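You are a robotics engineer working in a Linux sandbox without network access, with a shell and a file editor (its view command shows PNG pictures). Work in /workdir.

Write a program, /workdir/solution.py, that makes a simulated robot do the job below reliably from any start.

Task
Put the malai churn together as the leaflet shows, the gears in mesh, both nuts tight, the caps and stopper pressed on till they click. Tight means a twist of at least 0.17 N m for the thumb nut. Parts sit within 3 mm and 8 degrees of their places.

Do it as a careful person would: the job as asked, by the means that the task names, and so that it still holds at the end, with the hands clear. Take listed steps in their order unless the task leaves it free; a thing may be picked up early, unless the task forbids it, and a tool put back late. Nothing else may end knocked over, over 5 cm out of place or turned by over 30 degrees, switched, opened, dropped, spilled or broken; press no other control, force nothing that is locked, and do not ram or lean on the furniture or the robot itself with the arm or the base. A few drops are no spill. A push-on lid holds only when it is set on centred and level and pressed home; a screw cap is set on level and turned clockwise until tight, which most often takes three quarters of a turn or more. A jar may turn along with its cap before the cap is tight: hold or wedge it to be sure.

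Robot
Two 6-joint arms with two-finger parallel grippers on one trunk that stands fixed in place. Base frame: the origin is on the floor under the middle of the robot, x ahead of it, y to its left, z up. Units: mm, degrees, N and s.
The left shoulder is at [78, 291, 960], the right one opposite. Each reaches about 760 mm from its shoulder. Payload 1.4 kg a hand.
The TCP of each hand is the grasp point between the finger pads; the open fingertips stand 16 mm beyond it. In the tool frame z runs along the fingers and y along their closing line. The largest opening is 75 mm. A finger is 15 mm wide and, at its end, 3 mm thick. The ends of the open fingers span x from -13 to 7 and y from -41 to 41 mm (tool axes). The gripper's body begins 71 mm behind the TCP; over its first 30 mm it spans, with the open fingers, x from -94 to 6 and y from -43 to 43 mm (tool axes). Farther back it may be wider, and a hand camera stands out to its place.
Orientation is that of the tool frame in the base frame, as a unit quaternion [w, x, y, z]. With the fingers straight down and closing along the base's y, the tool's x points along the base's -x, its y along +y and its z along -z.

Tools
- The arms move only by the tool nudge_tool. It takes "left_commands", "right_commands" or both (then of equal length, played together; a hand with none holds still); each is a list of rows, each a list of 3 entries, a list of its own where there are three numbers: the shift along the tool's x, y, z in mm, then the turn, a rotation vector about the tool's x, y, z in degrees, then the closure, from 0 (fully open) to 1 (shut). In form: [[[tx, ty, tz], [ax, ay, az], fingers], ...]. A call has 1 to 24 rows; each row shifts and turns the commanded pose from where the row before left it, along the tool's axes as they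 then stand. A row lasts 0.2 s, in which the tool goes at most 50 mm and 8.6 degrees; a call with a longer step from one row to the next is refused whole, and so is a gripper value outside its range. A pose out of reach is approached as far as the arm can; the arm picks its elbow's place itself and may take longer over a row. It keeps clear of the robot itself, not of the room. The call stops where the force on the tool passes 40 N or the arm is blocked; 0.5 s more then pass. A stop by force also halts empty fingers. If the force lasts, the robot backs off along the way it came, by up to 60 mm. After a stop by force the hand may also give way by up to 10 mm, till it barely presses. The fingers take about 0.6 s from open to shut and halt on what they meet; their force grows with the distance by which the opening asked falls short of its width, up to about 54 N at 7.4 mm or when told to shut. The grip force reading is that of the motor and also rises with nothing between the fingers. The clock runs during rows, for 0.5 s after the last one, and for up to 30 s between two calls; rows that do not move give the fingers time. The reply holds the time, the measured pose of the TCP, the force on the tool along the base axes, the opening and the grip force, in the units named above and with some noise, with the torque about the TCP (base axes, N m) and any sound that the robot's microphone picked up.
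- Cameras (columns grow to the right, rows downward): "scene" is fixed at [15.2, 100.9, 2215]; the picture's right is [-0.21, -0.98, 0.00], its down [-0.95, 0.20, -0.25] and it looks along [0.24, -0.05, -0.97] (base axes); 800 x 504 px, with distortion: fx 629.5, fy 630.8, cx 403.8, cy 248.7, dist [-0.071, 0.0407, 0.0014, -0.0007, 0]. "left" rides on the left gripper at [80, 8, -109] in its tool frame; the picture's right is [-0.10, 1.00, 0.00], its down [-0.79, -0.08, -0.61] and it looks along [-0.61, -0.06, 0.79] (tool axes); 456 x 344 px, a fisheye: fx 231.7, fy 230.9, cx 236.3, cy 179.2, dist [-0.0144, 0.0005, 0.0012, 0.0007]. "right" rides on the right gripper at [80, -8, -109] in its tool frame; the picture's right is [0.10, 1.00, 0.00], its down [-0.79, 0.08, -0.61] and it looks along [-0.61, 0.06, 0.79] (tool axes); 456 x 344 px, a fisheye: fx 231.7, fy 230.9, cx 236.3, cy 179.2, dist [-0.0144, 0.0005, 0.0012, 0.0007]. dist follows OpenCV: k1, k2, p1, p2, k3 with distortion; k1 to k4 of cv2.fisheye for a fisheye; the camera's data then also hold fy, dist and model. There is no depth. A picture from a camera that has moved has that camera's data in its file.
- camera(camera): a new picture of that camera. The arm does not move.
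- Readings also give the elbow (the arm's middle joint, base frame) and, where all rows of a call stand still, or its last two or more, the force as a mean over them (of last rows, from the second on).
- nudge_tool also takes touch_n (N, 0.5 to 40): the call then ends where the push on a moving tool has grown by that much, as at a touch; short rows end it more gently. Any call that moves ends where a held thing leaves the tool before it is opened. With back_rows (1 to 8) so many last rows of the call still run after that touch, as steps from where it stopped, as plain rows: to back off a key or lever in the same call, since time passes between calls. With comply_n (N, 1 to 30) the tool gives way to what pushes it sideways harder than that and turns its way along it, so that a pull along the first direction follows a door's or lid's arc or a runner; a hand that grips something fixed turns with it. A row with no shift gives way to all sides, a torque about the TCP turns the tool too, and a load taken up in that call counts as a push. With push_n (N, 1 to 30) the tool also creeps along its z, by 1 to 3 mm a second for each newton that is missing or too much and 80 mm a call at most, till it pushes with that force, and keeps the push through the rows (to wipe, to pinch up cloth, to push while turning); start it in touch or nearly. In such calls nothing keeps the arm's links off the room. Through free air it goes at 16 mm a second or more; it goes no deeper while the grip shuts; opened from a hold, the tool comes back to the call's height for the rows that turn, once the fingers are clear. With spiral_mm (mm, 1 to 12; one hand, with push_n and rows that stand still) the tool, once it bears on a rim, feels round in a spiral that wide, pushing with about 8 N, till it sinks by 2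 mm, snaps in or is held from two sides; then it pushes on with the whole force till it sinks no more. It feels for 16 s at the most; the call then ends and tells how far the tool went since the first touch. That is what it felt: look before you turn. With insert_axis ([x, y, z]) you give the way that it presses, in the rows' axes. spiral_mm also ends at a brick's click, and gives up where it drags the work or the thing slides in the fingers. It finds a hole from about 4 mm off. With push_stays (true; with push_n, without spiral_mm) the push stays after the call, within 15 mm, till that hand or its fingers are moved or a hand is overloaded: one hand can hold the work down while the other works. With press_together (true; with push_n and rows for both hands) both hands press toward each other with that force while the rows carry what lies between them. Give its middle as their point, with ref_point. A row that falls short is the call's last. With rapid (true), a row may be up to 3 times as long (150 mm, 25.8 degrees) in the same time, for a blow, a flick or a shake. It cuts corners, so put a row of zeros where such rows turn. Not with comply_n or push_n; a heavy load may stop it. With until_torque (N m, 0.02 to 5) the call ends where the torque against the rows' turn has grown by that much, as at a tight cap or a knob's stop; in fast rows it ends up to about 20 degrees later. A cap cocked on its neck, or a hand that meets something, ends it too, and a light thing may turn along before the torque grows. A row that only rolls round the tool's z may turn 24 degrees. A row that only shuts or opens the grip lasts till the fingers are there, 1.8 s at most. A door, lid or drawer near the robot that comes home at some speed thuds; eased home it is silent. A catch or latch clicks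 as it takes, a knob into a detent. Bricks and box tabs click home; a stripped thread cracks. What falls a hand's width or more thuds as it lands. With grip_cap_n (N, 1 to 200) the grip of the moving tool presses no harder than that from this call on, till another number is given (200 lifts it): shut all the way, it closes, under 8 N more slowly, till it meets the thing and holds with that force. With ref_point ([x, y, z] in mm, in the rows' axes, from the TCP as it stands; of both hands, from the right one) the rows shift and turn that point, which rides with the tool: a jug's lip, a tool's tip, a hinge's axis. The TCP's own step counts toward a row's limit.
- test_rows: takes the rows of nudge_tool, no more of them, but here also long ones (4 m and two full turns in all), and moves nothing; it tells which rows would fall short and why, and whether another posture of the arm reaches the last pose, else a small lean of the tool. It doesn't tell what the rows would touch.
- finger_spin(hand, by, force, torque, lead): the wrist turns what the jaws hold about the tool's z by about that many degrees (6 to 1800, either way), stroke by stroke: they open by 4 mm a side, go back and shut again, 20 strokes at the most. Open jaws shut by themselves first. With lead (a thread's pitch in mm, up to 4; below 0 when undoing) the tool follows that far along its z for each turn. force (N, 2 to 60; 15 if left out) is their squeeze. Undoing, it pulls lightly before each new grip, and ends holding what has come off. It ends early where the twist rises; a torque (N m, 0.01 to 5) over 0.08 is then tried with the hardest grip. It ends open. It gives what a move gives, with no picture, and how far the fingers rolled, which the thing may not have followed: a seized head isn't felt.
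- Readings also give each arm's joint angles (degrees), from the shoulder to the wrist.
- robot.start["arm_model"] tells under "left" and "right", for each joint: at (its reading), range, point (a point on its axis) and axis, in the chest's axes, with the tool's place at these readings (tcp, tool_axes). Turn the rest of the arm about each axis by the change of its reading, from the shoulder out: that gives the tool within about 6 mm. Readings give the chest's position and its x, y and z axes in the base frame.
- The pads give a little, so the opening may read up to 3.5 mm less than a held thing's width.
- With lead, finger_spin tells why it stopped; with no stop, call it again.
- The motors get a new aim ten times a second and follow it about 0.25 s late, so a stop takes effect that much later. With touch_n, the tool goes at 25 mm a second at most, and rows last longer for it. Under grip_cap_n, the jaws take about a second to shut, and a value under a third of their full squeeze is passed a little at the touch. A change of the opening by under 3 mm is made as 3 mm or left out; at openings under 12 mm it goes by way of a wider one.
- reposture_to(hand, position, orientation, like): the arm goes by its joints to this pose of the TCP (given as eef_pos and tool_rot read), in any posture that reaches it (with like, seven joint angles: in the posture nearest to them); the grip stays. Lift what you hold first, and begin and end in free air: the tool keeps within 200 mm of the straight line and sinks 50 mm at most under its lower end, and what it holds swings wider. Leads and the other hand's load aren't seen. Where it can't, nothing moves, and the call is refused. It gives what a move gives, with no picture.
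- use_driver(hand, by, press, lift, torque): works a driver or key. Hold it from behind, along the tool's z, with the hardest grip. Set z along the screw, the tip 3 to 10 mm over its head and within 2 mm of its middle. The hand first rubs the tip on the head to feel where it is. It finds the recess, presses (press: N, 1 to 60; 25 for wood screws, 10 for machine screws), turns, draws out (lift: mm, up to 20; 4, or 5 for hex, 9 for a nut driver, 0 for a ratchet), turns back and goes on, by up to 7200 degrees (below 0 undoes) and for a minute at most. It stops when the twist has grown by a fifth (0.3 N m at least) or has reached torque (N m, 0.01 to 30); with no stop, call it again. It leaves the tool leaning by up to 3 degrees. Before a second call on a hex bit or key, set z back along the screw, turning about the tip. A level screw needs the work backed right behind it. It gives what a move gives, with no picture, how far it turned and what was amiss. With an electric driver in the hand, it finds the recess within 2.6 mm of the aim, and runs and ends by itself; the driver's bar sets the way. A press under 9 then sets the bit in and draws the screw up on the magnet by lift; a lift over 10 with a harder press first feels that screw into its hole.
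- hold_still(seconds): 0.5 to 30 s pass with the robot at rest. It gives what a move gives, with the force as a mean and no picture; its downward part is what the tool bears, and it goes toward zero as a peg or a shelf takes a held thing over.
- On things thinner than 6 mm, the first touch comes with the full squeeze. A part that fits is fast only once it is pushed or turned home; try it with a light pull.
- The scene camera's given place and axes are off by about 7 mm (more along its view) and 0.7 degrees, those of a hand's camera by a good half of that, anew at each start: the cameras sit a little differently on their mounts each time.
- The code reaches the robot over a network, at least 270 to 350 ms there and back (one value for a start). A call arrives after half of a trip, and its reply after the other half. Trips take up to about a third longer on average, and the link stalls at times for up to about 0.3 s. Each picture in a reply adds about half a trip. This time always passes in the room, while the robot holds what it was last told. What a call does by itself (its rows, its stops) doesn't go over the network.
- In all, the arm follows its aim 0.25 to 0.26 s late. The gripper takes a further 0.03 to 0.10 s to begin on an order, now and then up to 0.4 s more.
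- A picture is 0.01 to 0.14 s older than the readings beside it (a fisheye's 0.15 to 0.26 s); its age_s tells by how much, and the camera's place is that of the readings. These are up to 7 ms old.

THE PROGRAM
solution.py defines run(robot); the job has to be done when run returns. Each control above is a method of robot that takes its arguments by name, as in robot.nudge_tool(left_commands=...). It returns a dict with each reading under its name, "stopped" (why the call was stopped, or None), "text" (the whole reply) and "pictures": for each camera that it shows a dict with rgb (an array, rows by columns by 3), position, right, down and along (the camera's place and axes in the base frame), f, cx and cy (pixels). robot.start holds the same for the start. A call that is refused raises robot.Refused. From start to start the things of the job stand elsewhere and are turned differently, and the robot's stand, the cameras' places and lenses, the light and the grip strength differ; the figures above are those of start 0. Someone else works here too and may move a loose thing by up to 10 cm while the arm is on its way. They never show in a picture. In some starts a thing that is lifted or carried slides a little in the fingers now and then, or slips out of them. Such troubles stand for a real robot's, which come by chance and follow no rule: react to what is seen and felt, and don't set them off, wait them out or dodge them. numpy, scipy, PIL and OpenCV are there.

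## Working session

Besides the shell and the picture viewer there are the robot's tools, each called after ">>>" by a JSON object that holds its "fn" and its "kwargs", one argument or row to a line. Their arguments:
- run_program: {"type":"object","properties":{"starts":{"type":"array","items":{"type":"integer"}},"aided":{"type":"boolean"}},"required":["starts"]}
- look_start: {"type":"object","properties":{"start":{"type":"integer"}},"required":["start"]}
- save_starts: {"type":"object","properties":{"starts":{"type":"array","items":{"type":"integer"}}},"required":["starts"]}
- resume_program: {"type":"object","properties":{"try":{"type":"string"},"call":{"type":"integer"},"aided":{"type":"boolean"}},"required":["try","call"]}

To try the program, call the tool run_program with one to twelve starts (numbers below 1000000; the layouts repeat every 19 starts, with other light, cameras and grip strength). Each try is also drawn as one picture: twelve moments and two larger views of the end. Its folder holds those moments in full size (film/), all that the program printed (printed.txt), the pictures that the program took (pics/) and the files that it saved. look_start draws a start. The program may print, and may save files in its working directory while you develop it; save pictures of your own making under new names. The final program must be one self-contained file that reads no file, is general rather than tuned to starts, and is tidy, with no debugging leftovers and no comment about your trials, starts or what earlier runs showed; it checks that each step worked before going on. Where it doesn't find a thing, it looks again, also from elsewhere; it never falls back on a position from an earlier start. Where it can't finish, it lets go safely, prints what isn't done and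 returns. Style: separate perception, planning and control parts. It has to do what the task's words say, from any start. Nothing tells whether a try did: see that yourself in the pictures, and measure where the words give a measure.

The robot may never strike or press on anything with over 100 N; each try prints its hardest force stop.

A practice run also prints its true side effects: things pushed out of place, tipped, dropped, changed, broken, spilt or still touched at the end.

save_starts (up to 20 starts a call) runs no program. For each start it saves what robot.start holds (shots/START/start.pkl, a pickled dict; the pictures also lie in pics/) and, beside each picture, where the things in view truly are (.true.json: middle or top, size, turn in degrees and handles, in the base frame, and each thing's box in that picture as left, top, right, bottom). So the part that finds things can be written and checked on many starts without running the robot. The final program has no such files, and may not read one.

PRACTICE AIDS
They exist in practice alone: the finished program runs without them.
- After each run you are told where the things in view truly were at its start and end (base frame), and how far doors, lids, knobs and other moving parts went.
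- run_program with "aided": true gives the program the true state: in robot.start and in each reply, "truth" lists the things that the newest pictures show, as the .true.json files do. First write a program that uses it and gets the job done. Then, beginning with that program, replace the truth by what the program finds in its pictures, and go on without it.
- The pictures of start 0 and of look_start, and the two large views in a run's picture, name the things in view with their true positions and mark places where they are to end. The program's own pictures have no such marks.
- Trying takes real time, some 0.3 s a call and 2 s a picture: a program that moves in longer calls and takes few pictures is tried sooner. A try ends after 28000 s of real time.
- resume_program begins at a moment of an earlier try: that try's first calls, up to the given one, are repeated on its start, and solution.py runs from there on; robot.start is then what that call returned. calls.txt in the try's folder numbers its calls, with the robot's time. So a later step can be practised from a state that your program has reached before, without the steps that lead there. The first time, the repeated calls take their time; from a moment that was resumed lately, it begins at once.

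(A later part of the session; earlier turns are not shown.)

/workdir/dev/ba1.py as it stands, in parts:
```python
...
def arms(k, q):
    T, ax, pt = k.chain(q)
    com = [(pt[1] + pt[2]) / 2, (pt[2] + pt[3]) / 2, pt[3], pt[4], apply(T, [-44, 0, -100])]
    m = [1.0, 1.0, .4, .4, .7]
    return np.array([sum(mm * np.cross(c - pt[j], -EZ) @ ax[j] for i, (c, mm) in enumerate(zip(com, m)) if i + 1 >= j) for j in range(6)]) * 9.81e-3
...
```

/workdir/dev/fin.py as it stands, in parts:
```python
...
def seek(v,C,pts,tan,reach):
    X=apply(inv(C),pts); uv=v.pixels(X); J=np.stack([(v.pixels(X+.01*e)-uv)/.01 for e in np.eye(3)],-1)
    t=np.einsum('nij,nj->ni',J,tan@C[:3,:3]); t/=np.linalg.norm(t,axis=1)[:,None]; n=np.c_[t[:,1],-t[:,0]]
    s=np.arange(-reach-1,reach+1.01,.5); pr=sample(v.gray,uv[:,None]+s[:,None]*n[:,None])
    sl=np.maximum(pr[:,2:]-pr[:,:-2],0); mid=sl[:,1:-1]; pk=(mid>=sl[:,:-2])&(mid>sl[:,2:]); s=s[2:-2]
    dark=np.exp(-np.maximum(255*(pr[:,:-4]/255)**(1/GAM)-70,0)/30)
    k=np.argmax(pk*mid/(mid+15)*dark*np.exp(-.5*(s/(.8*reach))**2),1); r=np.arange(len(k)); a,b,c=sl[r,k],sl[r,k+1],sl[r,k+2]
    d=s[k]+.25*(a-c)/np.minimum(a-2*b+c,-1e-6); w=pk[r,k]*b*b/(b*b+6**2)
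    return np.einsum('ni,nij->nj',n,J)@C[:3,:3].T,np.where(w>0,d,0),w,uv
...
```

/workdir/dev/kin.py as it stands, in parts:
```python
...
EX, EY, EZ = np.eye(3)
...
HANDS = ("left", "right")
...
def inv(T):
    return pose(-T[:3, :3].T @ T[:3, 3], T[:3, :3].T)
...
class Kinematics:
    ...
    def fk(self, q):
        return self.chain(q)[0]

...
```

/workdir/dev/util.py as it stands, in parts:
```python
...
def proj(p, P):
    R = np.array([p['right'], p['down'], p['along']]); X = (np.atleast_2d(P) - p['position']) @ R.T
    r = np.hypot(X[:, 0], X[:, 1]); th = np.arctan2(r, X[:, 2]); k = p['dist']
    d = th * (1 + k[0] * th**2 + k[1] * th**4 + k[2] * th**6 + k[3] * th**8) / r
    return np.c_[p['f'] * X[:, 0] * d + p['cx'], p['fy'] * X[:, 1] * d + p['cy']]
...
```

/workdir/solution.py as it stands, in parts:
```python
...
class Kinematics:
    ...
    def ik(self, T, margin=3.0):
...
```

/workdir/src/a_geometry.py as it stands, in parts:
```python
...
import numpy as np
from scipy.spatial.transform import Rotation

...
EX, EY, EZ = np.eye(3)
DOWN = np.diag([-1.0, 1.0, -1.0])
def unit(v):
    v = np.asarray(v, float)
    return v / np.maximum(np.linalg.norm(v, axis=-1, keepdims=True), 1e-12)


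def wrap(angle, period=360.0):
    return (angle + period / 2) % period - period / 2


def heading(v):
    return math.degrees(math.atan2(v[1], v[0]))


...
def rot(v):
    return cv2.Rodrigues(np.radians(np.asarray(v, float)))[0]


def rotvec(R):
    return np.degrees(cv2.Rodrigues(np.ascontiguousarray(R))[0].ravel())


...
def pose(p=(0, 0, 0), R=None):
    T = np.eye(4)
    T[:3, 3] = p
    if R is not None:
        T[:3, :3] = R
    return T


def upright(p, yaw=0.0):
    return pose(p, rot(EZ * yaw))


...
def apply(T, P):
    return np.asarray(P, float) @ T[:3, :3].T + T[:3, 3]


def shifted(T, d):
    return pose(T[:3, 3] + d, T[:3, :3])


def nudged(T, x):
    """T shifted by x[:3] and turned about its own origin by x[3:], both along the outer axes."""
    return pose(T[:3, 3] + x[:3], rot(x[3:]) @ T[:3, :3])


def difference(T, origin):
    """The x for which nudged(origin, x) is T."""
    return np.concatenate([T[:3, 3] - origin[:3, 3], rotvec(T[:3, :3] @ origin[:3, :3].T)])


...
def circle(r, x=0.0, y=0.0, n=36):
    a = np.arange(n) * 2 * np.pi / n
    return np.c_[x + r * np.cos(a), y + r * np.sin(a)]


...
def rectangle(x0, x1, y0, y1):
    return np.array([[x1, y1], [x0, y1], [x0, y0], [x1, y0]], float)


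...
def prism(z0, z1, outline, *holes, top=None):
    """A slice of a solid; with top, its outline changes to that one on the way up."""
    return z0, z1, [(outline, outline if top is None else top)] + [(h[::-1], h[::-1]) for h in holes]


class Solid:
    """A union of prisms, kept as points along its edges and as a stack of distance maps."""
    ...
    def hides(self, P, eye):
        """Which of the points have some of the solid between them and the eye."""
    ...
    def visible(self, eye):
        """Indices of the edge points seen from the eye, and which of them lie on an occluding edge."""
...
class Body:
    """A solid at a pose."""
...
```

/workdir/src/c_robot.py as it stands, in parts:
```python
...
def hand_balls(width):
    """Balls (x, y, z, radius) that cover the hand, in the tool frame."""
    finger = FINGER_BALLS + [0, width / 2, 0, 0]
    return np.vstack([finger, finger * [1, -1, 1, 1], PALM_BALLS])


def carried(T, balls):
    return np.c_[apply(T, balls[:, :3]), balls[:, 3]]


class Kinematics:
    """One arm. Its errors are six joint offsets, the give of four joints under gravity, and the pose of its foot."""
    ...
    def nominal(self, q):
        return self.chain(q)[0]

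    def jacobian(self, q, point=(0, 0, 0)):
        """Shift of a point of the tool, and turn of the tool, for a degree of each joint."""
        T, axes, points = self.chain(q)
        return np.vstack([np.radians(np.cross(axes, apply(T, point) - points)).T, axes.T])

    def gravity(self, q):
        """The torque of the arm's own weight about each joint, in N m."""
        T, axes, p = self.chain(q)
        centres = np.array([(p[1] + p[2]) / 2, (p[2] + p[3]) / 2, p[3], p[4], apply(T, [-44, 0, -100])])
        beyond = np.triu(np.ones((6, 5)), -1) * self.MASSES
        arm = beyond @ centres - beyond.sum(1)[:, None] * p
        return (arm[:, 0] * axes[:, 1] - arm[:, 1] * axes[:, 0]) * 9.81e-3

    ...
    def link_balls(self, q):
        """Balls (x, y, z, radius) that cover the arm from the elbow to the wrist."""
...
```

```bash
cd /workdir/src; cat > d_perception.py <<'E'
# ======================================================================================================
# Perception: pictures, and fitting solids to their edges
# ======================================================================================================

LINEAR = np.round((np.arange(256) / 255) ** 2.2 * 65535).astype(np.uint16)
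VIEW_SLOP = np.diag(np.array([0.4, 0.4, 0.4, 0.1, 0.1, 0.1]) ** 2)  # how far a camera may be from its modelled pose


def camera_pose(picture):
    axes = np.array([picture["right"], picture["down"], picture["along"]]).T
    return pose(picture["position"], Rotation.from_matrix(axes).as_matrix())


def sample(image, uv):
    flat = uv.reshape(len(uv), -1, 2).astype(np.float32)
    values = cv2.remap(image, flat, None, cv2.INTER_LINEAR, borderMode=cv2.BORDER_REPLICATE)
    return values.reshape(uv.shape[:-1] + image.shape[2:]).astype(np.float32)


def fill_hull(mask, uv, value):
    cv2.fillConvexPoly(mask, cv2.convexHull(np.round(uv * 16).astype(np.int32)), value, shift=4)


class View:
    """A picture of a hand camera, with the state of its arm at the time."""

    def __init__(self, picture, arm, strangers):
        self.rgb = picture["rgb"]
        self.light = cv2.GaussianBlur(LINEAR[self.rgb], (0, 0), 0.6)
        self.focal, self.centre = np.array([picture["f"], picture["fy"]]), np.array([picture["cx"], picture["cy"]])
        self.lens = np.concatenate([np.asarray(picture["dist"], float)[::-1], [1.0]])
        self.arm, self.q, self.width, self.strangers = arm, arm.q.copy(), arm.width, strangers
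        self.load = arm.kin.gravity(self.q)
        self.locate()
        self.mask_robot()

    def locate(self):
        self.tool = self.arm.kin.fk(self.q, load=self.load)
        self.T = self.tool @ self.arm.mount

    def mask_robot(self):
        """Leaves valid what is neither the lens's rim, nor the own hand, nor the other arm."""
        valid = np.zeros(self.rgb.shape[:2], np.uint8)
        cv2.circle(valid, tuple(np.rint(self.centre).astype(int).tolist()), 230, 1, -1)
        seen = lambda P: self.pixels(apply(inv(self.arm.mount), P))
        for side in (1, -1):
            rings = [seen([[x, side * (self.width / 2 + y), z] for x in (far, near) for y in (inner, outer)])
                     for z, far, near, inner, outer in FINGER]
            for a, b in zip(rings, rings[1:]):
                fill_hull(valid, np.vstack([a, b]), 0)
        fill_hull(valid, seen([[x, y, z] for x in (-90, 8) for y in np.linspace(-75, 75, 7) for z in (-64, -130)]), 0)
        X = apply(inv(self.T), self.strangers[:, :3])
        for x, r in zip(X, self.strangers[:, 3] * self.focal[0] / np.linalg.norm(X, axis=1)):
            if x[2] > 0:
                cv2.circle(valid, tuple(np.rint(self.pixels(x)).astype(int).tolist()), int(1.15 * r) + 3, 0, -1)
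        self.valid = cv2.erode(valid, np.ones((3, 3), np.uint8), borderValue=0, borderType=cv2.BORDER_CONSTANT)

    def pixels(self, X):
        r = np.maximum(np.hypot(X[..., 0], X[..., 1]), 1e-9)
        t = np.arctan2(r, X[..., 2])
        return X[..., :2] * (t * np.polyval(self.lens, t * t) / r)[..., None] * self.focal + self.centre

    def project(self, P):
        return self.pixels(apply(inv(self.T), P))

    def rays(self, uv):
        e = (np.asarray(uv, float) - self.centre) / self.focal
        t = bent = np.maximum(np.linalg.norm(e, axis=-1, keepdims=True), 1e-9)
        for _ in range(3):
            t = bent / np.polyval(self.lens, t * t)
        return np.concatenate([e / bent * np.sin(t), np.cos(t)], -1) @ self.T[:3, :3].T

    def on_level(self, uv, z):
        d = self.rays(uv)
        return self.T[:3, 3] + d * (z - self.T[2, 3]) / np.minimum(d[..., 2:], -1e-3)

    def shows(self, uv):
        ij = np.rint(uv).astype(int)
        return self.valid[ij[..., 1].clip(0, len(self.valid) - 1), ij[..., 0].clip(0, self.valid.shape[1] - 1)] > 0


class Edges:
    """Points on a model's edges, as a camera at pose T sees them."""

    def __init__(self, view, T, points, tangents, outward, lengths):
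        self.view, self.points = view, points
        X = apply(inv(T), points)
        self.uv = view.pixels(X)
        flow = (view.pixels(X[:, None] + 0.01 * T[:3, :3]) - self.uv[:, None]) / 0.01
        along = np.einsum("nij,ni->nj", flow, tangents)
        normals = unit(along)[:, ::-1] * [1, -1]
        gain = np.einsum("nij,nj->ni", flow, normals)
        sign = np.where((gain * outward).sum(1) < 0, -1.0, 1.0)[:, None]
        self.normals, self.gain = normals * sign, gain * sign
        self.shares = np.minimum(np.linalg.norm(along, axis=1) * lengths / 2.5, 1.0)

    def seek(self, reach, tint=None, masked=True):
        """Finds the picture's edge beside each point. A tint (0 to 1) tells which pixels look like the model."""
        steps = np.arange(-reach - 1, reach + 1.01, 0.5)
        grid = self.uv[:, None] + steps[:, None] * self.normals[:, None]
        beside = self.normals[:, None, ::-1] * [1, -1]
        profile = sum(sample(self.view.light if tint is None else tint, grid + k * beside) for k in (-1, 0, 1)) / 3
        if tint is None:
            level = profile.mean((1, 2))[:, None] / 65535 + 0.01
            slope = np.linalg.norm(profile[:, 2:] - profile[:, :-2], axis=2) / 565 / level ** 0.55
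        else:
            slope = np.maximum(profile[:, :-2] - profile[:, 2:], 0) * 150
        peak = (slope[:, 1:-1] >= slope[:, :-2]) & (slope[:, 1:-1] > slope[:, 2:])
        if masked:
            peak &= self.view.shows(grid[:, 2:-2])
        steps, height = steps[2:-2], slope[:, 1:-1]
        k = np.argmax(peak * height / (height + 15) * np.exp(-0.5 * (steps / (0.6 * reach)) ** 2), axis=1)
        i = np.arange(len(k))
        a, b, c = slope[i, k], slope[i, k + 1], slope[i, k + 2]
        self.strengths = peak[i, k] * b * b / (b * b + 10 ** 2)
        self.offsets = peak[i, k] * (steps[k] + 0.25 * (a - c) / np.minimum(a - 2 * b + c, -1e-6))
        scale = reach / 4
        self.weights = self.shares * self.strengths / (1 + (self.offsets / scale) ** 2) / max(scale, 0.5) ** 2
        return self

    def equations(self, origin):
        """Normal equations for shifting the model and turning it about the origin."""
        A = np.c_[self.gain, np.radians(np.cross(self.points - origin, self.gain))]
        return (A.T * self.weights) @ A, (A.T * self.weights) @ self.offsets

    def support(self):
        """How much of the edges' length the picture bears out, and their whole length."""
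        return np.array([self.shares @ (self.strengths * np.exp(-0.5 * (self.offsets / 0.7) ** 2)), self.shares.sum()])


def edges_of(body, view, others=(), outline_only=False):
    """The edges of a body that a view shows, or None."""
    solid, eye, R = body.solid, view.T[:3, 3], body.T[:3, :3]
    i, occluding = solid.visible(apply(inv(body.T), eye))
    i = i[occluding] if outline_only else i
    i = i[view.shows(view.project(apply(body.T, solid.points[i])))]
    for other in others:
        into = inv(other.T)
        P = apply(into @ body.T, solid.points[i] + 0.5 * solid.outward[i])
        i = i[~other.solid.hides(P, apply(into, eye))]
    if len(i) < 4:
        return None
    return Edges(view, view.T, apply(body.T, solid.points[i]), solid.tangents[i] @ R.T, solid.outward[i] @ R.T,
                 solid.lengths[i])


def loosened(H, b, slop):
    """Normal equations of a view, given that its camera's pose has the covariance slop."""
    M = np.linalg.inv(np.eye(6) + H @ slop)
    return M @ H, M @ b


def information(spread, R=None):
    """The weight of a guess of a pose that is off by spread (shifts, then turns) along the axes of R."""
    axes = np.kron(np.eye(2), np.eye(3) if R is None else R)
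    return axes @ np.diag(1 / np.square(np.asarray(spread, float))) @ axes.T


def fit(body, views, weight, others=(), reaches=(4, 3, 2, 2), guess=None, tint=None):
    """Moves a body onto its edges in the views, held to the guess by weight. Returns the share borne out."""
    guess = body.T if guess is None else guess
    for reach in reaches:
        H, b, support = weight.copy(), -weight @ difference(body.T, guess), np.array([0.0, 3.0])
        coarse = tint is not None and reach > 3
        for view in views:
            edges = edges_of(body, view, others, coarse)
            if edges is not None:
                edges.seek(reach, tint(view) if coarse else None)
                Hv, bv = loosened(*edges.equations(body.T[:3, 3]), VIEW_SLOP)
                H, b, support = H + Hv, b + bv, support + edges.support()
        body.T = nudged(body.T, np.linalg.solve(H, b))
    return support[0] / support[1]


# ======================================================================================================
# Perception: where the cameras sit and where the arms truly are
# ======================================================================================================

def finger_outline(width):
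    """The fingers' outline as the hand's own camera sees it: points, tangents, outward directions, lengths."""
    z, far, near, inner, outer = FINGER[:8].T
    corners = np.vstack([np.c_[far, inner, z][6::-1], [[near[0], inner[0], z[0]]], np.c_[near, outer, z]])
    sides = np.diff(corners, axis=0)
    count = np.ceil(np.linalg.norm(sides, axis=1) / 1.2).astype(int)
    points = np.vstack([c + s * (np.arange(n)[:, None] + 0.5) / n for c, s, n in zip(corners, sides, count)])
    points = points + [0, width / 2, 0]
    tangents = np.repeat(unit(sides), count, axis=0)
    outward = np.cross(tangents, points - [80, 0, -109])
    both = lambda v: np.vstack([v, v * [1, -1, 1]])
    return both(points), both(tangents), both(outward), np.full(2 * len(points), 1.2)


def find_mount(views, given):
    """The camera's pose on its hand, from pictures of the fingers at several openings, and the share borne out."""
    weight, mount = information([3.3, 2.3, 4.3, 0.25, 0.2, 0.15]), given
    darks = [np.clip((0.09 - v.light.max(2) / np.float32(65535)) / 0.06, 0, 1) for v in views]
    for reach in (28, 22, 16, 12, 8, 5, 3, 3, 2, 2, 2):
        H, b, support = weight.copy(), -weight @ difference(mount, given), np.zeros(2)
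        for view, dark in zip(views, darks):
            edges = Edges(view, mount, *finger_outline(view.width)).seek(reach, dark if reach > 3 else None, False)
            Hv, bv = edges.equations(mount[:3, 3])
            H, b, support = H + Hv, b - bv, support + edges.support()
        mount = nudged(mount, np.linalg.solve(H, b))
    return mount, support[0] / support[1]


def camera_slopes(view, origin):
    """How a body at the origin seems to move in a view for a unit of each of the arm's errors."""
    kin, seen = view.arm.kin, inv(view.tool) @ pose(origin)
    moved = [kin.fk(view.q, kin.errors + 0.05 * e, view.load) @ seen for e in np.eye(len(kin.errors))]
    return -np.array([difference(T, pose(origin)) for T in moved]).T / 0.05


def calibrate(arms, views, landmarks, others, reaches):
    """Adjusts the arms' errors and the landmarks' places on the table till all views agree."""
    n, level = len(Kinematics.USUAL_ERRORS), [0, 1, 5]
    first = {arm: k * n for k, arm in enumerate(arms)}
    base = n * len(arms)
    weight = 1 / np.concatenate([np.tile(Kinematics.ERROR_SPREAD, len(arms)), np.full(3 * len(landmarks), 50.0)]) ** 2
    slopes = {view: camera_slopes(view, view.tool[:3, 3]) for view in views}
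    woods = {view: woodness(view) for view in views} if reaches[0] > 3 else {}
    for reach in reaches:
        H, b, support = np.diag(weight), np.zeros(len(weight)), np.array([0.0, 1.0])
        b[:base] = -weight[:base] * np.concatenate([arm.kin.errors - Kinematics.USUAL_ERRORS for arm in arms])
        for view, (k, mark) in itertools.product(views, enumerate(landmarks)):
            edges = edges_of(mark, view, [o for o in others if o is not mark], reach > 3)
            if edges is None:
                continue
            origin = view.tool[:3, 3]
            edges.seek(reach, woods[view] if reach > 3 else None)
            Hv, bv = loosened(*edges.equations(origin), VIEW_SLOP * max(1.0, reach / 3) ** 2)
            J = np.zeros((6, len(weight)))
            J[:, first[view.arm]:first[view.arm] + n] = slopes[view]
            J[level, base + 3 * k + np.arange(3)] = 1
            J[:3, base + 3 * k + 2] = np.radians(np.cross(EZ, origin - mark.T[:3, 3]))
            H, b, support = H + J.T @ Hv @ J, b + J.T @ bv, support + edges.support()
        x = np.linalg.solve(H, b)
        for arm in arms:
            arm.kin.errors = arm.kin.errors + x[first[arm]:first[arm] + n]
        for mark, (dx, dy, turn) in zip(landmarks, x[base:].reshape(-1, 3)):
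            mark.T = nudged(mark.T, np.array([dx, dy, 0, 0, 0, turn]))
        for view in views:
            view.locate()
    return support[0] / support[1]


def woodness(view):
    r, g, b = cv2.split(cv2.GaussianBlur(view.rgb.astype(np.float32), (0, 0), 1.0))
    return np.clip(((r - b) / (r + g + b + 30) - 0.05) / 0.1, 0, 1)


E
cat > g_control.py <<'E'
# ======================================================================================================
# Control
# ======================================================================================================

class Trouble(Exception):
    """A step did not go as planned; the job looks again and tries anew."""


class Friction:
    """Learns by how many degrees each joint's aim must lead it to make it move, up or down, under a given load."""

    USUAL = np.array([[0.38, 0, 0, 0], [0.9, 0.08, -0.03, 0], [0.8, 0.04, -0.03, 0], [1.1, 0, -0.05, 0],
                      [1.08, 0, 0, 0], [0.75, 0, 0, 0]])

    def __init__(self):
        self.terms = self.USUAL.copy()
        self.doubt = np.tile(np.diag(np.array([0.15, 0.02, 0.02, 0.12]) ** 2), (6, 1, 1))

    @staticmethod
    def features(way, load):
        return np.c_[way, way * np.abs(load), load, np.ones(6)]

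    def lead(self, way, load):
        """The way is 1 or -1 for a joint that is to move, and 0 for one that is to rest without strain."""
        return (self.terms * self.features(way, load)).sum(1)

    def learn(self, way, load, lead):
        misses = np.clip(lead - self.lead(way, load), -0.5, 0.5)
        for j, f in enumerate(self.features(way, load)):
            if way[j]:
                self.doubt[j, 3, 3] += 0.02 ** 2
                gain = self.doubt[j] @ f / (f @ self.doubt[j] @ f + 0.17 ** 2)
                self.terms[j] += gain * misses[j]
                self.doubt[j] -= np.outer(gain, f @ self.doubt[j])


def row_count(A, B, shift=45.0, turn=8.0):
    x = difference(B, A)
    return max(np.linalg.norm(x[:3]) / shift, np.linalg.norm(x[3:]) / turn)


class Arm:
    """One arm: its joints as read (q), its joints as last told (aim), and ways to move it in spite of friction."""

    def __init__(self, rig, hand, start):
        self.rig, self.hand = rig, hand
        self.kin = Kinematics(start["arm_model"][hand], np.round(start["chest position"], -1))
        self.friction = Friction()
        self.read(start)
        self.aim, self.closure = self.reading.copy(), 0.0
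        self.q = self.reading.copy()
        self.mount = inv(self.kin.nominal(self.reading)) @ camera_pose(start["pictures"][hand])

    # --- readings ---

    def read(self, reply):
        """Takes the joint angles, made finer by the tool's pose, which is given with more digits."""
        q = np.array(reply[self.hand + "_joint angles"])[REAL_JOINTS]
        T = pose(reply[self.hand + "_eef_pos"], Rotation.from_quat(np.roll(reply[self.hand + "_tool_rot"], -1)).as_matrix())
        weights = 1 / np.array([0.06, 0.06, 0.06, 0.05, 0.05, 0.05])
        A = np.vstack([self.kin.jacobian(q) * weights[:, None], np.eye(6) / 0.035])
        misfit = np.concatenate([difference(T, self.kin.nominal(q)) * weights, np.zeros(6)])
        self.reading = q + np.linalg.lstsq(A, misfit, rcond=None)[0]
        self.width = reply[self.hand + "_width"]
        self.force = np.array(reply.get(self.hand + "_mean force", reply[self.hand + "_ft_force"]))

    def settle_reading(self):
        """The motors run ahead of the links by their backlash and wind-up."""
        strain = self.aim - self.reading
        self.q = self.reading - np.array([0, 0.06, 0.04, 0.12, 0.16, 0.1]) * strain
        self.q[0] -= 0.18 * math.tanh(strain[0] / 0.12)

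    @property
    def T(self):
        return self.kin.fk(self.q)

    def balls(self):
        return np.vstack([carried(self.T, hand_balls(self.width)), self.kin.link_balls(self.q)])

    # --- moves ---

    def send(self, aims, **options):
        """Plays the aims, one a row."""
        rows, ends, last = [], [], self.aim
        for aim in aims:
            count = max(1, math.ceil(row_count(self.kin.nominal(last), self.kin.nominal(aim), 48.0, 8.3)))
            ends += [last + (aim - last) * k / count for k in range(1, count + 1)]
            last = aim
        poses = [self.kin.nominal(q) for q in [self.aim] + ends]
        for A, B in zip(poses, poses[1:]):
            step = inv(A) @ B
            rows.append([step[:3, 3].tolist(), rotvec(step[:3, :3]).tolist(), self.closure])
        for k in range(0, len(rows), 24):
            self.aim = ends[k:k + 24][-1]
            reply = self.rig.call("nudge_tool", **{self.hand + "_commands": rows[k:k + 24]}, **options)
            if reply["stopped"]:
                self.regain()
                raise Trouble(f"the {self.hand} arm was stopped: {reply['stopped']}")
        return reply

    def regain(self):
        """After a call that ended early the aim is not known; this sets it anew."""
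        self.aim = self.reading.copy()
        self.settle_reading()

    def follow(self, *legs, pace=1.0):
        """Moves along each leg (a list of postures), easing in and out; pace is a share of the top speed."""
        aims, way, last = [], np.zeros(6), self.q
        for leg in legs:
            leg = np.array([last, *leg])
            poses = [self.kin.nominal(q) for q in leg]
            marks = np.cumsum([0] + [row_count(A, B, 40 * pace, 7.2 * pace) + 1e-6 for A, B in zip(poses, poses[1:])])
            count = math.ceil(marks[-1] + min(4.0, 1.5 + 2 * math.sqrt(marks[-1])))
            speeds = np.minimum(np.minimum(np.arange(1, count + 1) / 2, (np.arange(count, 0, -1) / 4) ** 1.5), 1)
            stops = np.cumsum(speeds) / speeds.sum() * marks[-1]
            if aims and len(aims) + count > 22:
                self.send(aims)
                aims = []
            for q in np.array([np.interp(stops, marks, column) for column in leg.T]).T:
                way = np.clip(way + 10 * (q - last), -1, 1)
                load = self.kin.gravity(q)
                aims.append(q + self.friction.lead(way, load) + np.array([0.18, 0.07, 0.04, 0.13, 0.17, 0.08]) * way)
                last = q
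        self.send(aims + aims[-1:])
        moved = np.abs(leg[-1] - leg[len(leg) // 2 - 1]) > 1.5
        self.friction.learn(way * (np.abs(way) == 1) * moved, load, self.aim - self.reading)

    def open_to(self, width):
        self.closure = float(np.clip(1 - width / OPEN, 0, 1))
        self.send([self.aim])

    def look(self):
        picture = self.rig.call("camera", camera=self.hand)["pictures"][self.hand]
        return View(picture, self, self.rig.other(self).balls())


class Rig:
    """The robot: both arms, kept up to date from each reply."""

    def __init__(self, robot):
        self.robot = robot
        self.arms = [Arm(self, hand, robot.start) for hand in HANDS]

    def other(self, arm):
        return self.arms[1 - self.arms.index(arm)]

    def call(self, name, **arguments):
        reply = getattr(self.robot, name)(**arguments)
        if name != "camera":
            for arm in self.arms:
                arm.read(reply)
                arm.settle_reading()
        return reply


E
cd /workdir; python3 - <<'E'
import pickle
st=pickle.load(open('shots/0/start.pkl','rb')); print([k for k in st], st.get('chest position'))
E
```

```text
['stopped', 'text', 'clock', 'left_eef_pos', 'left_tool_rot', 'left_ft_force', 'left_wrist_torque', 'left_width', 'left_finger_force', 'left_joint angles', 'left_elbow', 'right_eef_pos', 'right_tool_rot', 'right_ft_force', 'right_wrist_torque', 'right_width', 'right_finger_force', 'right_joint angles', 'right_elbow', 'chest position', 'chest axes', 'pictures', 'arm_model'] [0.0, 0.1, 960.1]
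```

```bash
cd /workdir/src; cat > f_planning.py <<'E'
# ======================================================================================================
# Planning: free ways and places to look from
# ======================================================================================================

ROOMY = 30.0  # clearances are not told apart beyond this


class World:
    """Everything that is known to stand in the robot's way."""

    def __init__(self):
        self.bodies = [Body("slab", SLAB, pose())]

    def clearance(self, balls, ignore=()):
        gap = min(ROOMY, (balls[:, 2] - balls[:, 3]).min() - TABLE)
        for body in self.bodies:
            if body not in ignore:
                near = np.linalg.norm(balls[:, :3] - body.middle, axis=1) - balls[:, 3] < body.solid.radius + gap
                if near.any():
                    gap = min(gap, (body.distance(balls[near, :3]) - balls[near, 3]).min())
        return gap


class Planner:
    """Plans for one arm, with the other arm standing where it is. A load is (body, its pose in the tool frame)."""

    def __init__(self, world, arm, width=None, load=None, ignore=()):
        self.world, self.arm, self.kin = world, arm, arm.kin
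        self.hand = hand_balls(arm.width if width is None else width)
        self.hand[self.hand[:, 2] < -30, 3] += 3.0
        self.ignore = list(ignore)
        self.cargo = np.zeros((0, 4))
        if load is not None:
            body, grip = load
            points = apply(grip, body.solid.points[::len(body.solid.points) // 120 + 1])
            self.cargo = np.c_[points, np.zeros(len(points))]
            self.ignore.append(body)
        strangers = arm.rig.other(arm).balls()
        self.strangers = strangers[(strangers[:, 3] > 6) | (np.arange(len(strangers)) % 4 == 0)]

    def clearance(self, q, laden=True):
        T = self.kin.fk(q)
        balls = np.vstack([carried(T, self.hand), self.kin.link_balls(q)] + [carried(T, self.cargo)] * laden)
        apart = cdist(balls[:, :3], self.strangers[:, :3]) - balls[:, 3:] - self.strangers[:, 3]
        return min(self.world.clearance(balls, self.ignore), apart.min() - 8.0)

    def straight(self, A, B, step=15.0):
        """Postures along a straight line of the tool, or None."""
        x = difference(B, A)
        count = math.ceil(max(np.linalg.norm(x[:3]) / step, np.linalg.norm(x[3:]) / 5, 1))
        leg = [self.kin.ik(nudged(A, x * k / count), 0.0) for k in range(1, count + 1)]
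        return None if any(q is None for q in leg) else leg

    def sweep(self, a, b):
        """Postures between two postures."""
        count = math.ceil(max(np.abs(b - a)[:3].max() / 2.5, np.abs(b - a).max() / 7, 1))
        return [a + (b - a) * k / count for k in range(1, count + 1)]

    def raised(self, q, height):
        """A leg from the posture up to a height; it draws the hand in where that is out of reach."""
        T = self.kin.fk(q)
        if height < T[2, 3] + 5:
            return []
        inward = unit((self.kin.foot - T[:3, 3]) * [1, 1, 0])
        for pull in (0, 20, -20, 45, -45, 80, 130):
            leg = self.straight(T, shifted(T, inward * pull + EZ * (height - T[2, 3])))
            if leg:
                return leg
        return None

    def route(self, goal, margin=15.0):
        """Legs that bring the arm to the goal posture by the lowest free way, or None."""
        start = self.arm.q
        ends = [min(margin, self.clearance(q)) - 2.0 for q in (start, goal)]
        free = lambda leg, gap: all(self.clearance(q) >= gap for q in leg[::-1])
        low = min(self.kin.fk(q)[2, 3] for q in (start, goal))
        for height in low + np.array([0, 25, 50, 80, 110, 140, 180, 230, 290]):
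            up, down = self.raised(start, height), self.raised(goal, height)
            if up is None or down is None:
                continue
            across = self.sweep((up or [start])[-1], (down or [goal])[-1])
            short = np.abs(across[-1] - start).max() < 8
            if free(across, min(ends) if short else margin - 2.0) and free(up, ends[0]) and free(down, ends[1]):
                return [leg for leg in (up, across, down[-2::-1] + [goal] if down else []) if leg]
        return None

    def viewpoint(self, target, bearing, slope=32.0, distances=(140, 165, 200, 250), gap=22.0):
        """A posture from which the camera sees the target, looking along the bearing and slope degrees off plumb."""
        outward = heading(target - self.kin.foot)
        for distance, swerve in itertools.product(distances, (0, 20, -20)):
            ray = rot(EZ * (bearing + swerve)) @ rot(-EY * slope) @ -EZ
            for lean, turn in itertools.product((slope - 12, slope - 24, slope - 2), (0, 0.35, 0.7)):
                yaw = bearing + swerve + turn * wrap(outward - bearing - swerve)
                R = rot(EZ * yaw) @ rot(-EY * lean) @ DOWN
                q = self.kin.ik(pose(target - ray * distance - R @ self.arm.mount[:3, 3], R))
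                if q is not None and self.clearance(q) >= gap:
                    return q
        return None


E
sed -i 's/^from scipy.spatial.transform import Rotation/from scipy.spatial.distance import cdist\nfrom scipy.spatial.transform import Rotation/' a_geometry.py
cat > b_things.py <<'E'
# ======================================================================================================
# Models: the things
# ======================================================================================================

TABLE = 740.0
BOARD_TOP = 750.0
SLAB = Solid(prism(845, 897, rectangle(-80, 164, -428, 428)), spacing=20, cell=2)
BOARD = Solid(prism(0, 10, rectangle(-140, 140, -125, 125)), spacing=4, cell=1)
LEAFLET = Solid(*[prism(z, z + 45, rectangle(0.3 * z - 5, 200, -220, 220)) for z in range(0, 270, 45)], spacing=30, cell=3)


E
cd ..; cat > dev/harness.py <<'E'
# ---- dev harness ----
import pickle, time, traceback, os, sys
np.set_printoptions(precision=2, suppress=True, linewidth=170)
CALLS, LOOKS, NOTES, TAG = [], [], [], [None]
LOGF = open('log.txt', 'w')
def log(*a):
    print(f'[{len(CALLS)} {time.process_time():.0f}s]', *a, file=LOGF, flush=True)
class Logged:
    def __init__(s, robot): s.robot = robot; s.start = robot.start; s.Refused = robot.Refused; s.truth = {}; s.note(robot.start)
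    def note(s, r):
        seen = {}
        for t in r.get('truth') or []: seen.setdefault(t['name'], []).append(t)
        s.truth.update(seen)
    def __getattr__(s, name):
        def f(**kw):
            r = getattr(s.robot, name)(**kw); s.note(r)
            k = {a: b for a, b in r.items() if a != 'pictures'}
            k['pictures'] = {c: {a: b for a, b in p.items() if a != 'rgb'} for c, p in (r.get('pictures') or {}).items()}
            CALLS.append((name, kw, k)); return r
        return f
_look = Arm.look
def look(self):
    v = _look(self); v.call = len(CALLS)
    LOOKS.append(dict(call=len(CALLS), hand=self.hand, q=v.q, width=v.width, strangers=v.strangers, tag=TAG[0], errors=self.kin.errors.copy(), mount=self.mount.copy(), strain=self.aim - self.reading))
    return v
Arm.look = look
_learn = Friction.learn
def learn(self, way, load, lead):
    NOTES.append(('friction', id(self), way.copy(), load.copy(), lead.copy(), self.lead(way, load))); _learn(self, way, load, lead)
Friction.learn = learn
_run = run
def run(robot):
    lg = Logged(robot)
    try: _run(lg)
    except Exception: log(traceback.format_exc()); print(traceback.format_exc()[-400:])
    finally:
        st = {a: b for a, b in robot.start.items() if a != 'pictures'}
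        st['pictures'] = {c: {a: b for a, b in p.items() if a != 'rgb'} for c, p in (robot.start.get('pictures') or {}).items()}
        pickle.dump(dict(start=st, calls=CALLS, looks=LOOKS, notes=NOTES), open('log.pkl', 'wb'))
E
cat > dev/m1.py <<'E'
SURVEY = [(300, 310, 985, 0, -12), (380, 420, 960, 35, 5), (300, 440, 965, 95, -12), (400, 300, 960, -25, 15), (330, 170, 975, -20, -15),
          (400, 130, 965, -85, 5), (270, 90, 975, -50, 10), (290, 250, 965, -100, -12)]
def station(arm, x, y, z, yaw, lean):
    s = 1 if arm.hand == 'left' else -1
    return arm.kin.ik(pose([x, s * y, z], rot(EZ * s * yaw) @ rot(-EY * lean) @ DOWN))
def run(robot):
    rig = Rig(robot); world = World()
    for arm in rig.arms: arm.follow([station(arm, 260, 440, 1000, 25, 0)])
    for arm in rig.arms:
        TAG[0] = 'mount'; vs = []
        arm.follow([station(arm, 330, 300, 960, 0, 10)])
        for w in (20, 48, 75): arm.open_to(w); vs.append(arm.look())
        arm.mount, sc = find_mount(vs, arm.mount); log('mount', sc)
        TAG[0] = 'survey'
        for st in SURVEY:
            q = station(arm, *st)
            if q is None: log('no', st); continue
            arm.follow([q]); arm.look(); log(st, arm.q - q)
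        arm.follow([station(arm, 260, 440, 1000, 25, 0)])
    tr = [t for t in robot.start['truth'] if 'board' not in t['name'] and 'leaf' not in t['name']]
    for t in tr:
        world.bodies.append(Body(t['name'], Solid(prism(0, t['foot_top_z'][1] - 740, circle(max(t['size'][:2]) / 2 if 'pot' not in t['name'] else 70)), spacing=10, cell=1), pose(t['centre'][:2] + [740])))
    lf = robot.truth.get('churn leaflet')
    if lf: world.bodies.append(Body('leaf', LEAFLET, upright(lf[0]['centre'][:2] + [740], lf[0]['yaw'] + 90) @ pose([-97, 0, 0])))
    log('leaflet', lf)
    pot = [t for t in tr if 'pot' in t['name']][0]
    for arm in rig.arms:
        s = 1 if arm.hand == 'left' else -1
        mine = [t for t in tr if s * (t['centre'][1] - pot['centre'][1]) >= 0]
        for db in (-65, 0, 65):
            todo = list(mine)
            while todo:
                t = min(todo, key=lambda t: np.linalg.norm(np.array(t['centre']) - arm.T[:3, 3])); todo.remove(t)
                c = np.array(t['centre']); pl = Planner(world, arm); big = max(t['size']) > 100
                q = pl.viewpoint(c, heading(c - arm.kin.foot) + db, gap=27, **(dict(distances=(190, 230, 270)) if big else {}))
                legs = q is not None and pl.route(q, 25)
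                if not legs: log('cannot', t['name'], db, q is None); continue
                TAG[0] = (t['name'], tr.index(t)); arm.follow(*legs); arm.look(); log(t['name'], arm.q - q)
        arm.follow(*Planner(world, arm).route(station(arm, 260, 440, 1000, 25, 0), 25))
E
cat > build.sh <<'E'
#!/bin/sh
# build.sh            -> final program;  build.sh dev/x.py -> dev program with harness
cd /workdir
if [ -z "$1" ]; then cat src/*.py > solution.py; else cat src/*.py "$@" dev/harness.py > solution.py; fi
python3 -m py_compile solution.py
E
chmod +x build.sh; ./build.sh dev/m1.py; python3 - <<'E'
import pickle,time
src=open('/workdir/solution.py').read().split('# ---- dev harness')[0]
t=time.time(); exec(src); print(time.time()-t, len(FINGER_BALLS))
class R: start=pickle.load(open('/workdir/shots/0/start.pkl','rb'))
rig=Rig(R)
for a in rig.arms: print([None if station(a,*s) is None else np.round(station(a,*s)) for s in SURVEY])
a=rig.arms[0]; v=View(R.start['pictures']['left'],a,rig.arms[1].balls()); m,s=find_mount([v],a.mount); print(difference(m,a.mount),s); a.mount=m; v.locate(); v.mask_robot()
im=v.rgb.copy(); im[v.valid==0,0]=255; cv2.imwrite('/workdir/tmp/a.png',im[...,::-1])
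pl=Planner(World(),a); t=time.time(); q=pl.viewpoint(np.array([400,300,757.]),0); L=pl.route(q); print(time.time()-t,q,len(L))
E
```

```text
0.3065023422241211 109
[None, array([-21.,  21.,  84.,  70.,  92.,  13.]), array([-43.,  13.,  97.,  78.,  81.,  52.]), array([ -0.,  12.,  96.,  59.,  84., -24.]), None, array([ 30.,  28.,  73.,  76.,  85., -55.]), array([45.,  6., 99., 65., 88., -5.]), array([ 30.,  -2., 114.,  73., 101., -70.])]
[None, array([-21.,  21.,  84.,  70.,  92.,  13.]), array([-43.,  13.,  97.,  78.,  81.,  52.]), array([ -0.,  12.,  96.,  59.,  84., -24.]), None, array([ 30.,  28.,  73.,  76.,  85., -55.]), array([45.,  6., 99., 65., 88., -5.]), array([ 30.,  -2., 114.,  73., 101., -70.])]
[ 0.05149844 -2.8192851   7.72211038  0.13085251  0.03846893 -0.03278079] 0.879679713407094
0.00855112075805664 [  0.85673879  26.05521524 114.92200221  19.2909877   90.27907462
   0.81132258] 1
```

View /workdir/tmp/a.png

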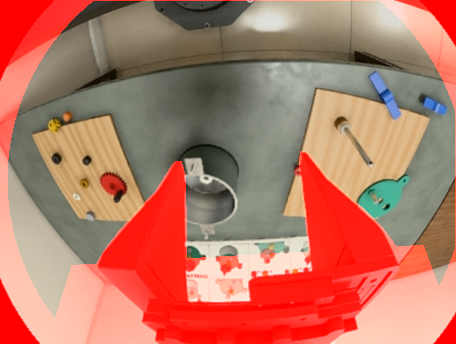

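```bash
cd /workdir && ls -la . src dev && cat build.sh
```

```text
.:
total 96
drwxr-xr-x 10 agent agent  4096 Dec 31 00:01 .
drwxr-xr-x 22 root  root   4096 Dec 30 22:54 ..
drwxr-xr-x  2 agent agent  4096 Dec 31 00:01 __pycache__
-rwxr-xr-x  1 agent agent   248 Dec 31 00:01 build.sh
drwxr-xr-x  2 agent agent  4096 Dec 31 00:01 dev
drwxr-xr-x  2 agent agent  4096 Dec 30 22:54 pics
drwxr-xr-x 19 agent agent  4096 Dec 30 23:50 runs
drwxr-xr-x 21 agent agent  4096 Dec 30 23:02 shots
-rw-r--r--  1 agent agent 45465 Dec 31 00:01 solution.py
drwxr-xr-x  2 agent agent  4096 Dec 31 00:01 src
drwxr-xr-x  3 agent agent  4096 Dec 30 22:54 start0
drwxr-xr-x  2 agent agent  4096 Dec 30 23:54 tmp

dev:
total 104
drwxr-xr-x  2 agent agent 4096 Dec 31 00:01 .
drwxr-xr-x 10 agent agent 4096 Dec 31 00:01 ..
-rw-r--r--  1 agent agent 2501 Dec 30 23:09 a2.py
-rw-r--r--  1 agent agent  773 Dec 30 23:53 a4.py
-rw-r--r--  1 agent agent  385 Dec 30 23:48 a5.py
-rw-r--r--  1 agent agent  722 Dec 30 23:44 a6.py
-rw-r--r--  1 agent agent 1146 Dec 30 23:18 ba0.py
-rw-r--r--  1 agent agent 6332 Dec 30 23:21 ba1.py
-rw-r--r--  1 agent agent 1651 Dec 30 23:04 base0.py
-rw-r--r--  1 agent agent 3635 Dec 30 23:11 ctl0.py
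-rw-r--r--  1 agent agent 9791 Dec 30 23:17 edge.py
-rw-r--r--  1 agent agent 4317 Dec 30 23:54 fin.py
-rw-r--r--  1 agent agent 1931 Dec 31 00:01 harness.py
-rw-r--r--  1 agent agent 3446 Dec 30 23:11 kin.py
-rw-r--r--  1 agent agent 2499 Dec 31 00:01 m1.py
-rw-r--r--  1 agent agent 1287 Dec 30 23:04 p1.py
-rw-r--r--  1 agent agent 1921 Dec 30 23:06 p2.py
-rw-r--r--  1 agent agent 1836 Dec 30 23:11 p3.py
-rw-r--r--  1 agent agent 1481 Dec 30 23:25 p4.py
-rw-r--r--  1 agent agent  880 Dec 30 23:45 p5.py
-rw-r--r--  1 agent agent 1918 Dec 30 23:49 p6.py
-rw-r--r--  1 agent agent 3180 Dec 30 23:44 util.py

src:
total 64
drwxr-xr-x  2 agent agent  4096 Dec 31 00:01 .
drwxr-xr-x 10 agent agent  4096 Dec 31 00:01 ..
-rw-r--r--  1 agent agent  9054 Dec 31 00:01 a_geometry.py
-rw-r--r--  1 agent agent   552 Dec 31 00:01 b_things.py
-rw-r--r--  1 agent agent  6541 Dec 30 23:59 c_robot.py
-rw-r--r--  1 agent agent 13028 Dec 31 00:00 d_perception.py
-rw-r--r--  1 agent agent  5040 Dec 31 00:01 f_planning.py
-rw-r--r--  1 agent agent  6820 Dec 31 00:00 g_control.py
#!/bin/sh
# build.sh            -> final program;  build.sh dev/x.py -> dev program with harness
cd /workdir
if [ -z "$1" ]; then cat src/*.py > solution.py; else cat src/*.py "$@" dev/harness.py > solution.py; fi
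python3 -m py_compile solution.py
```

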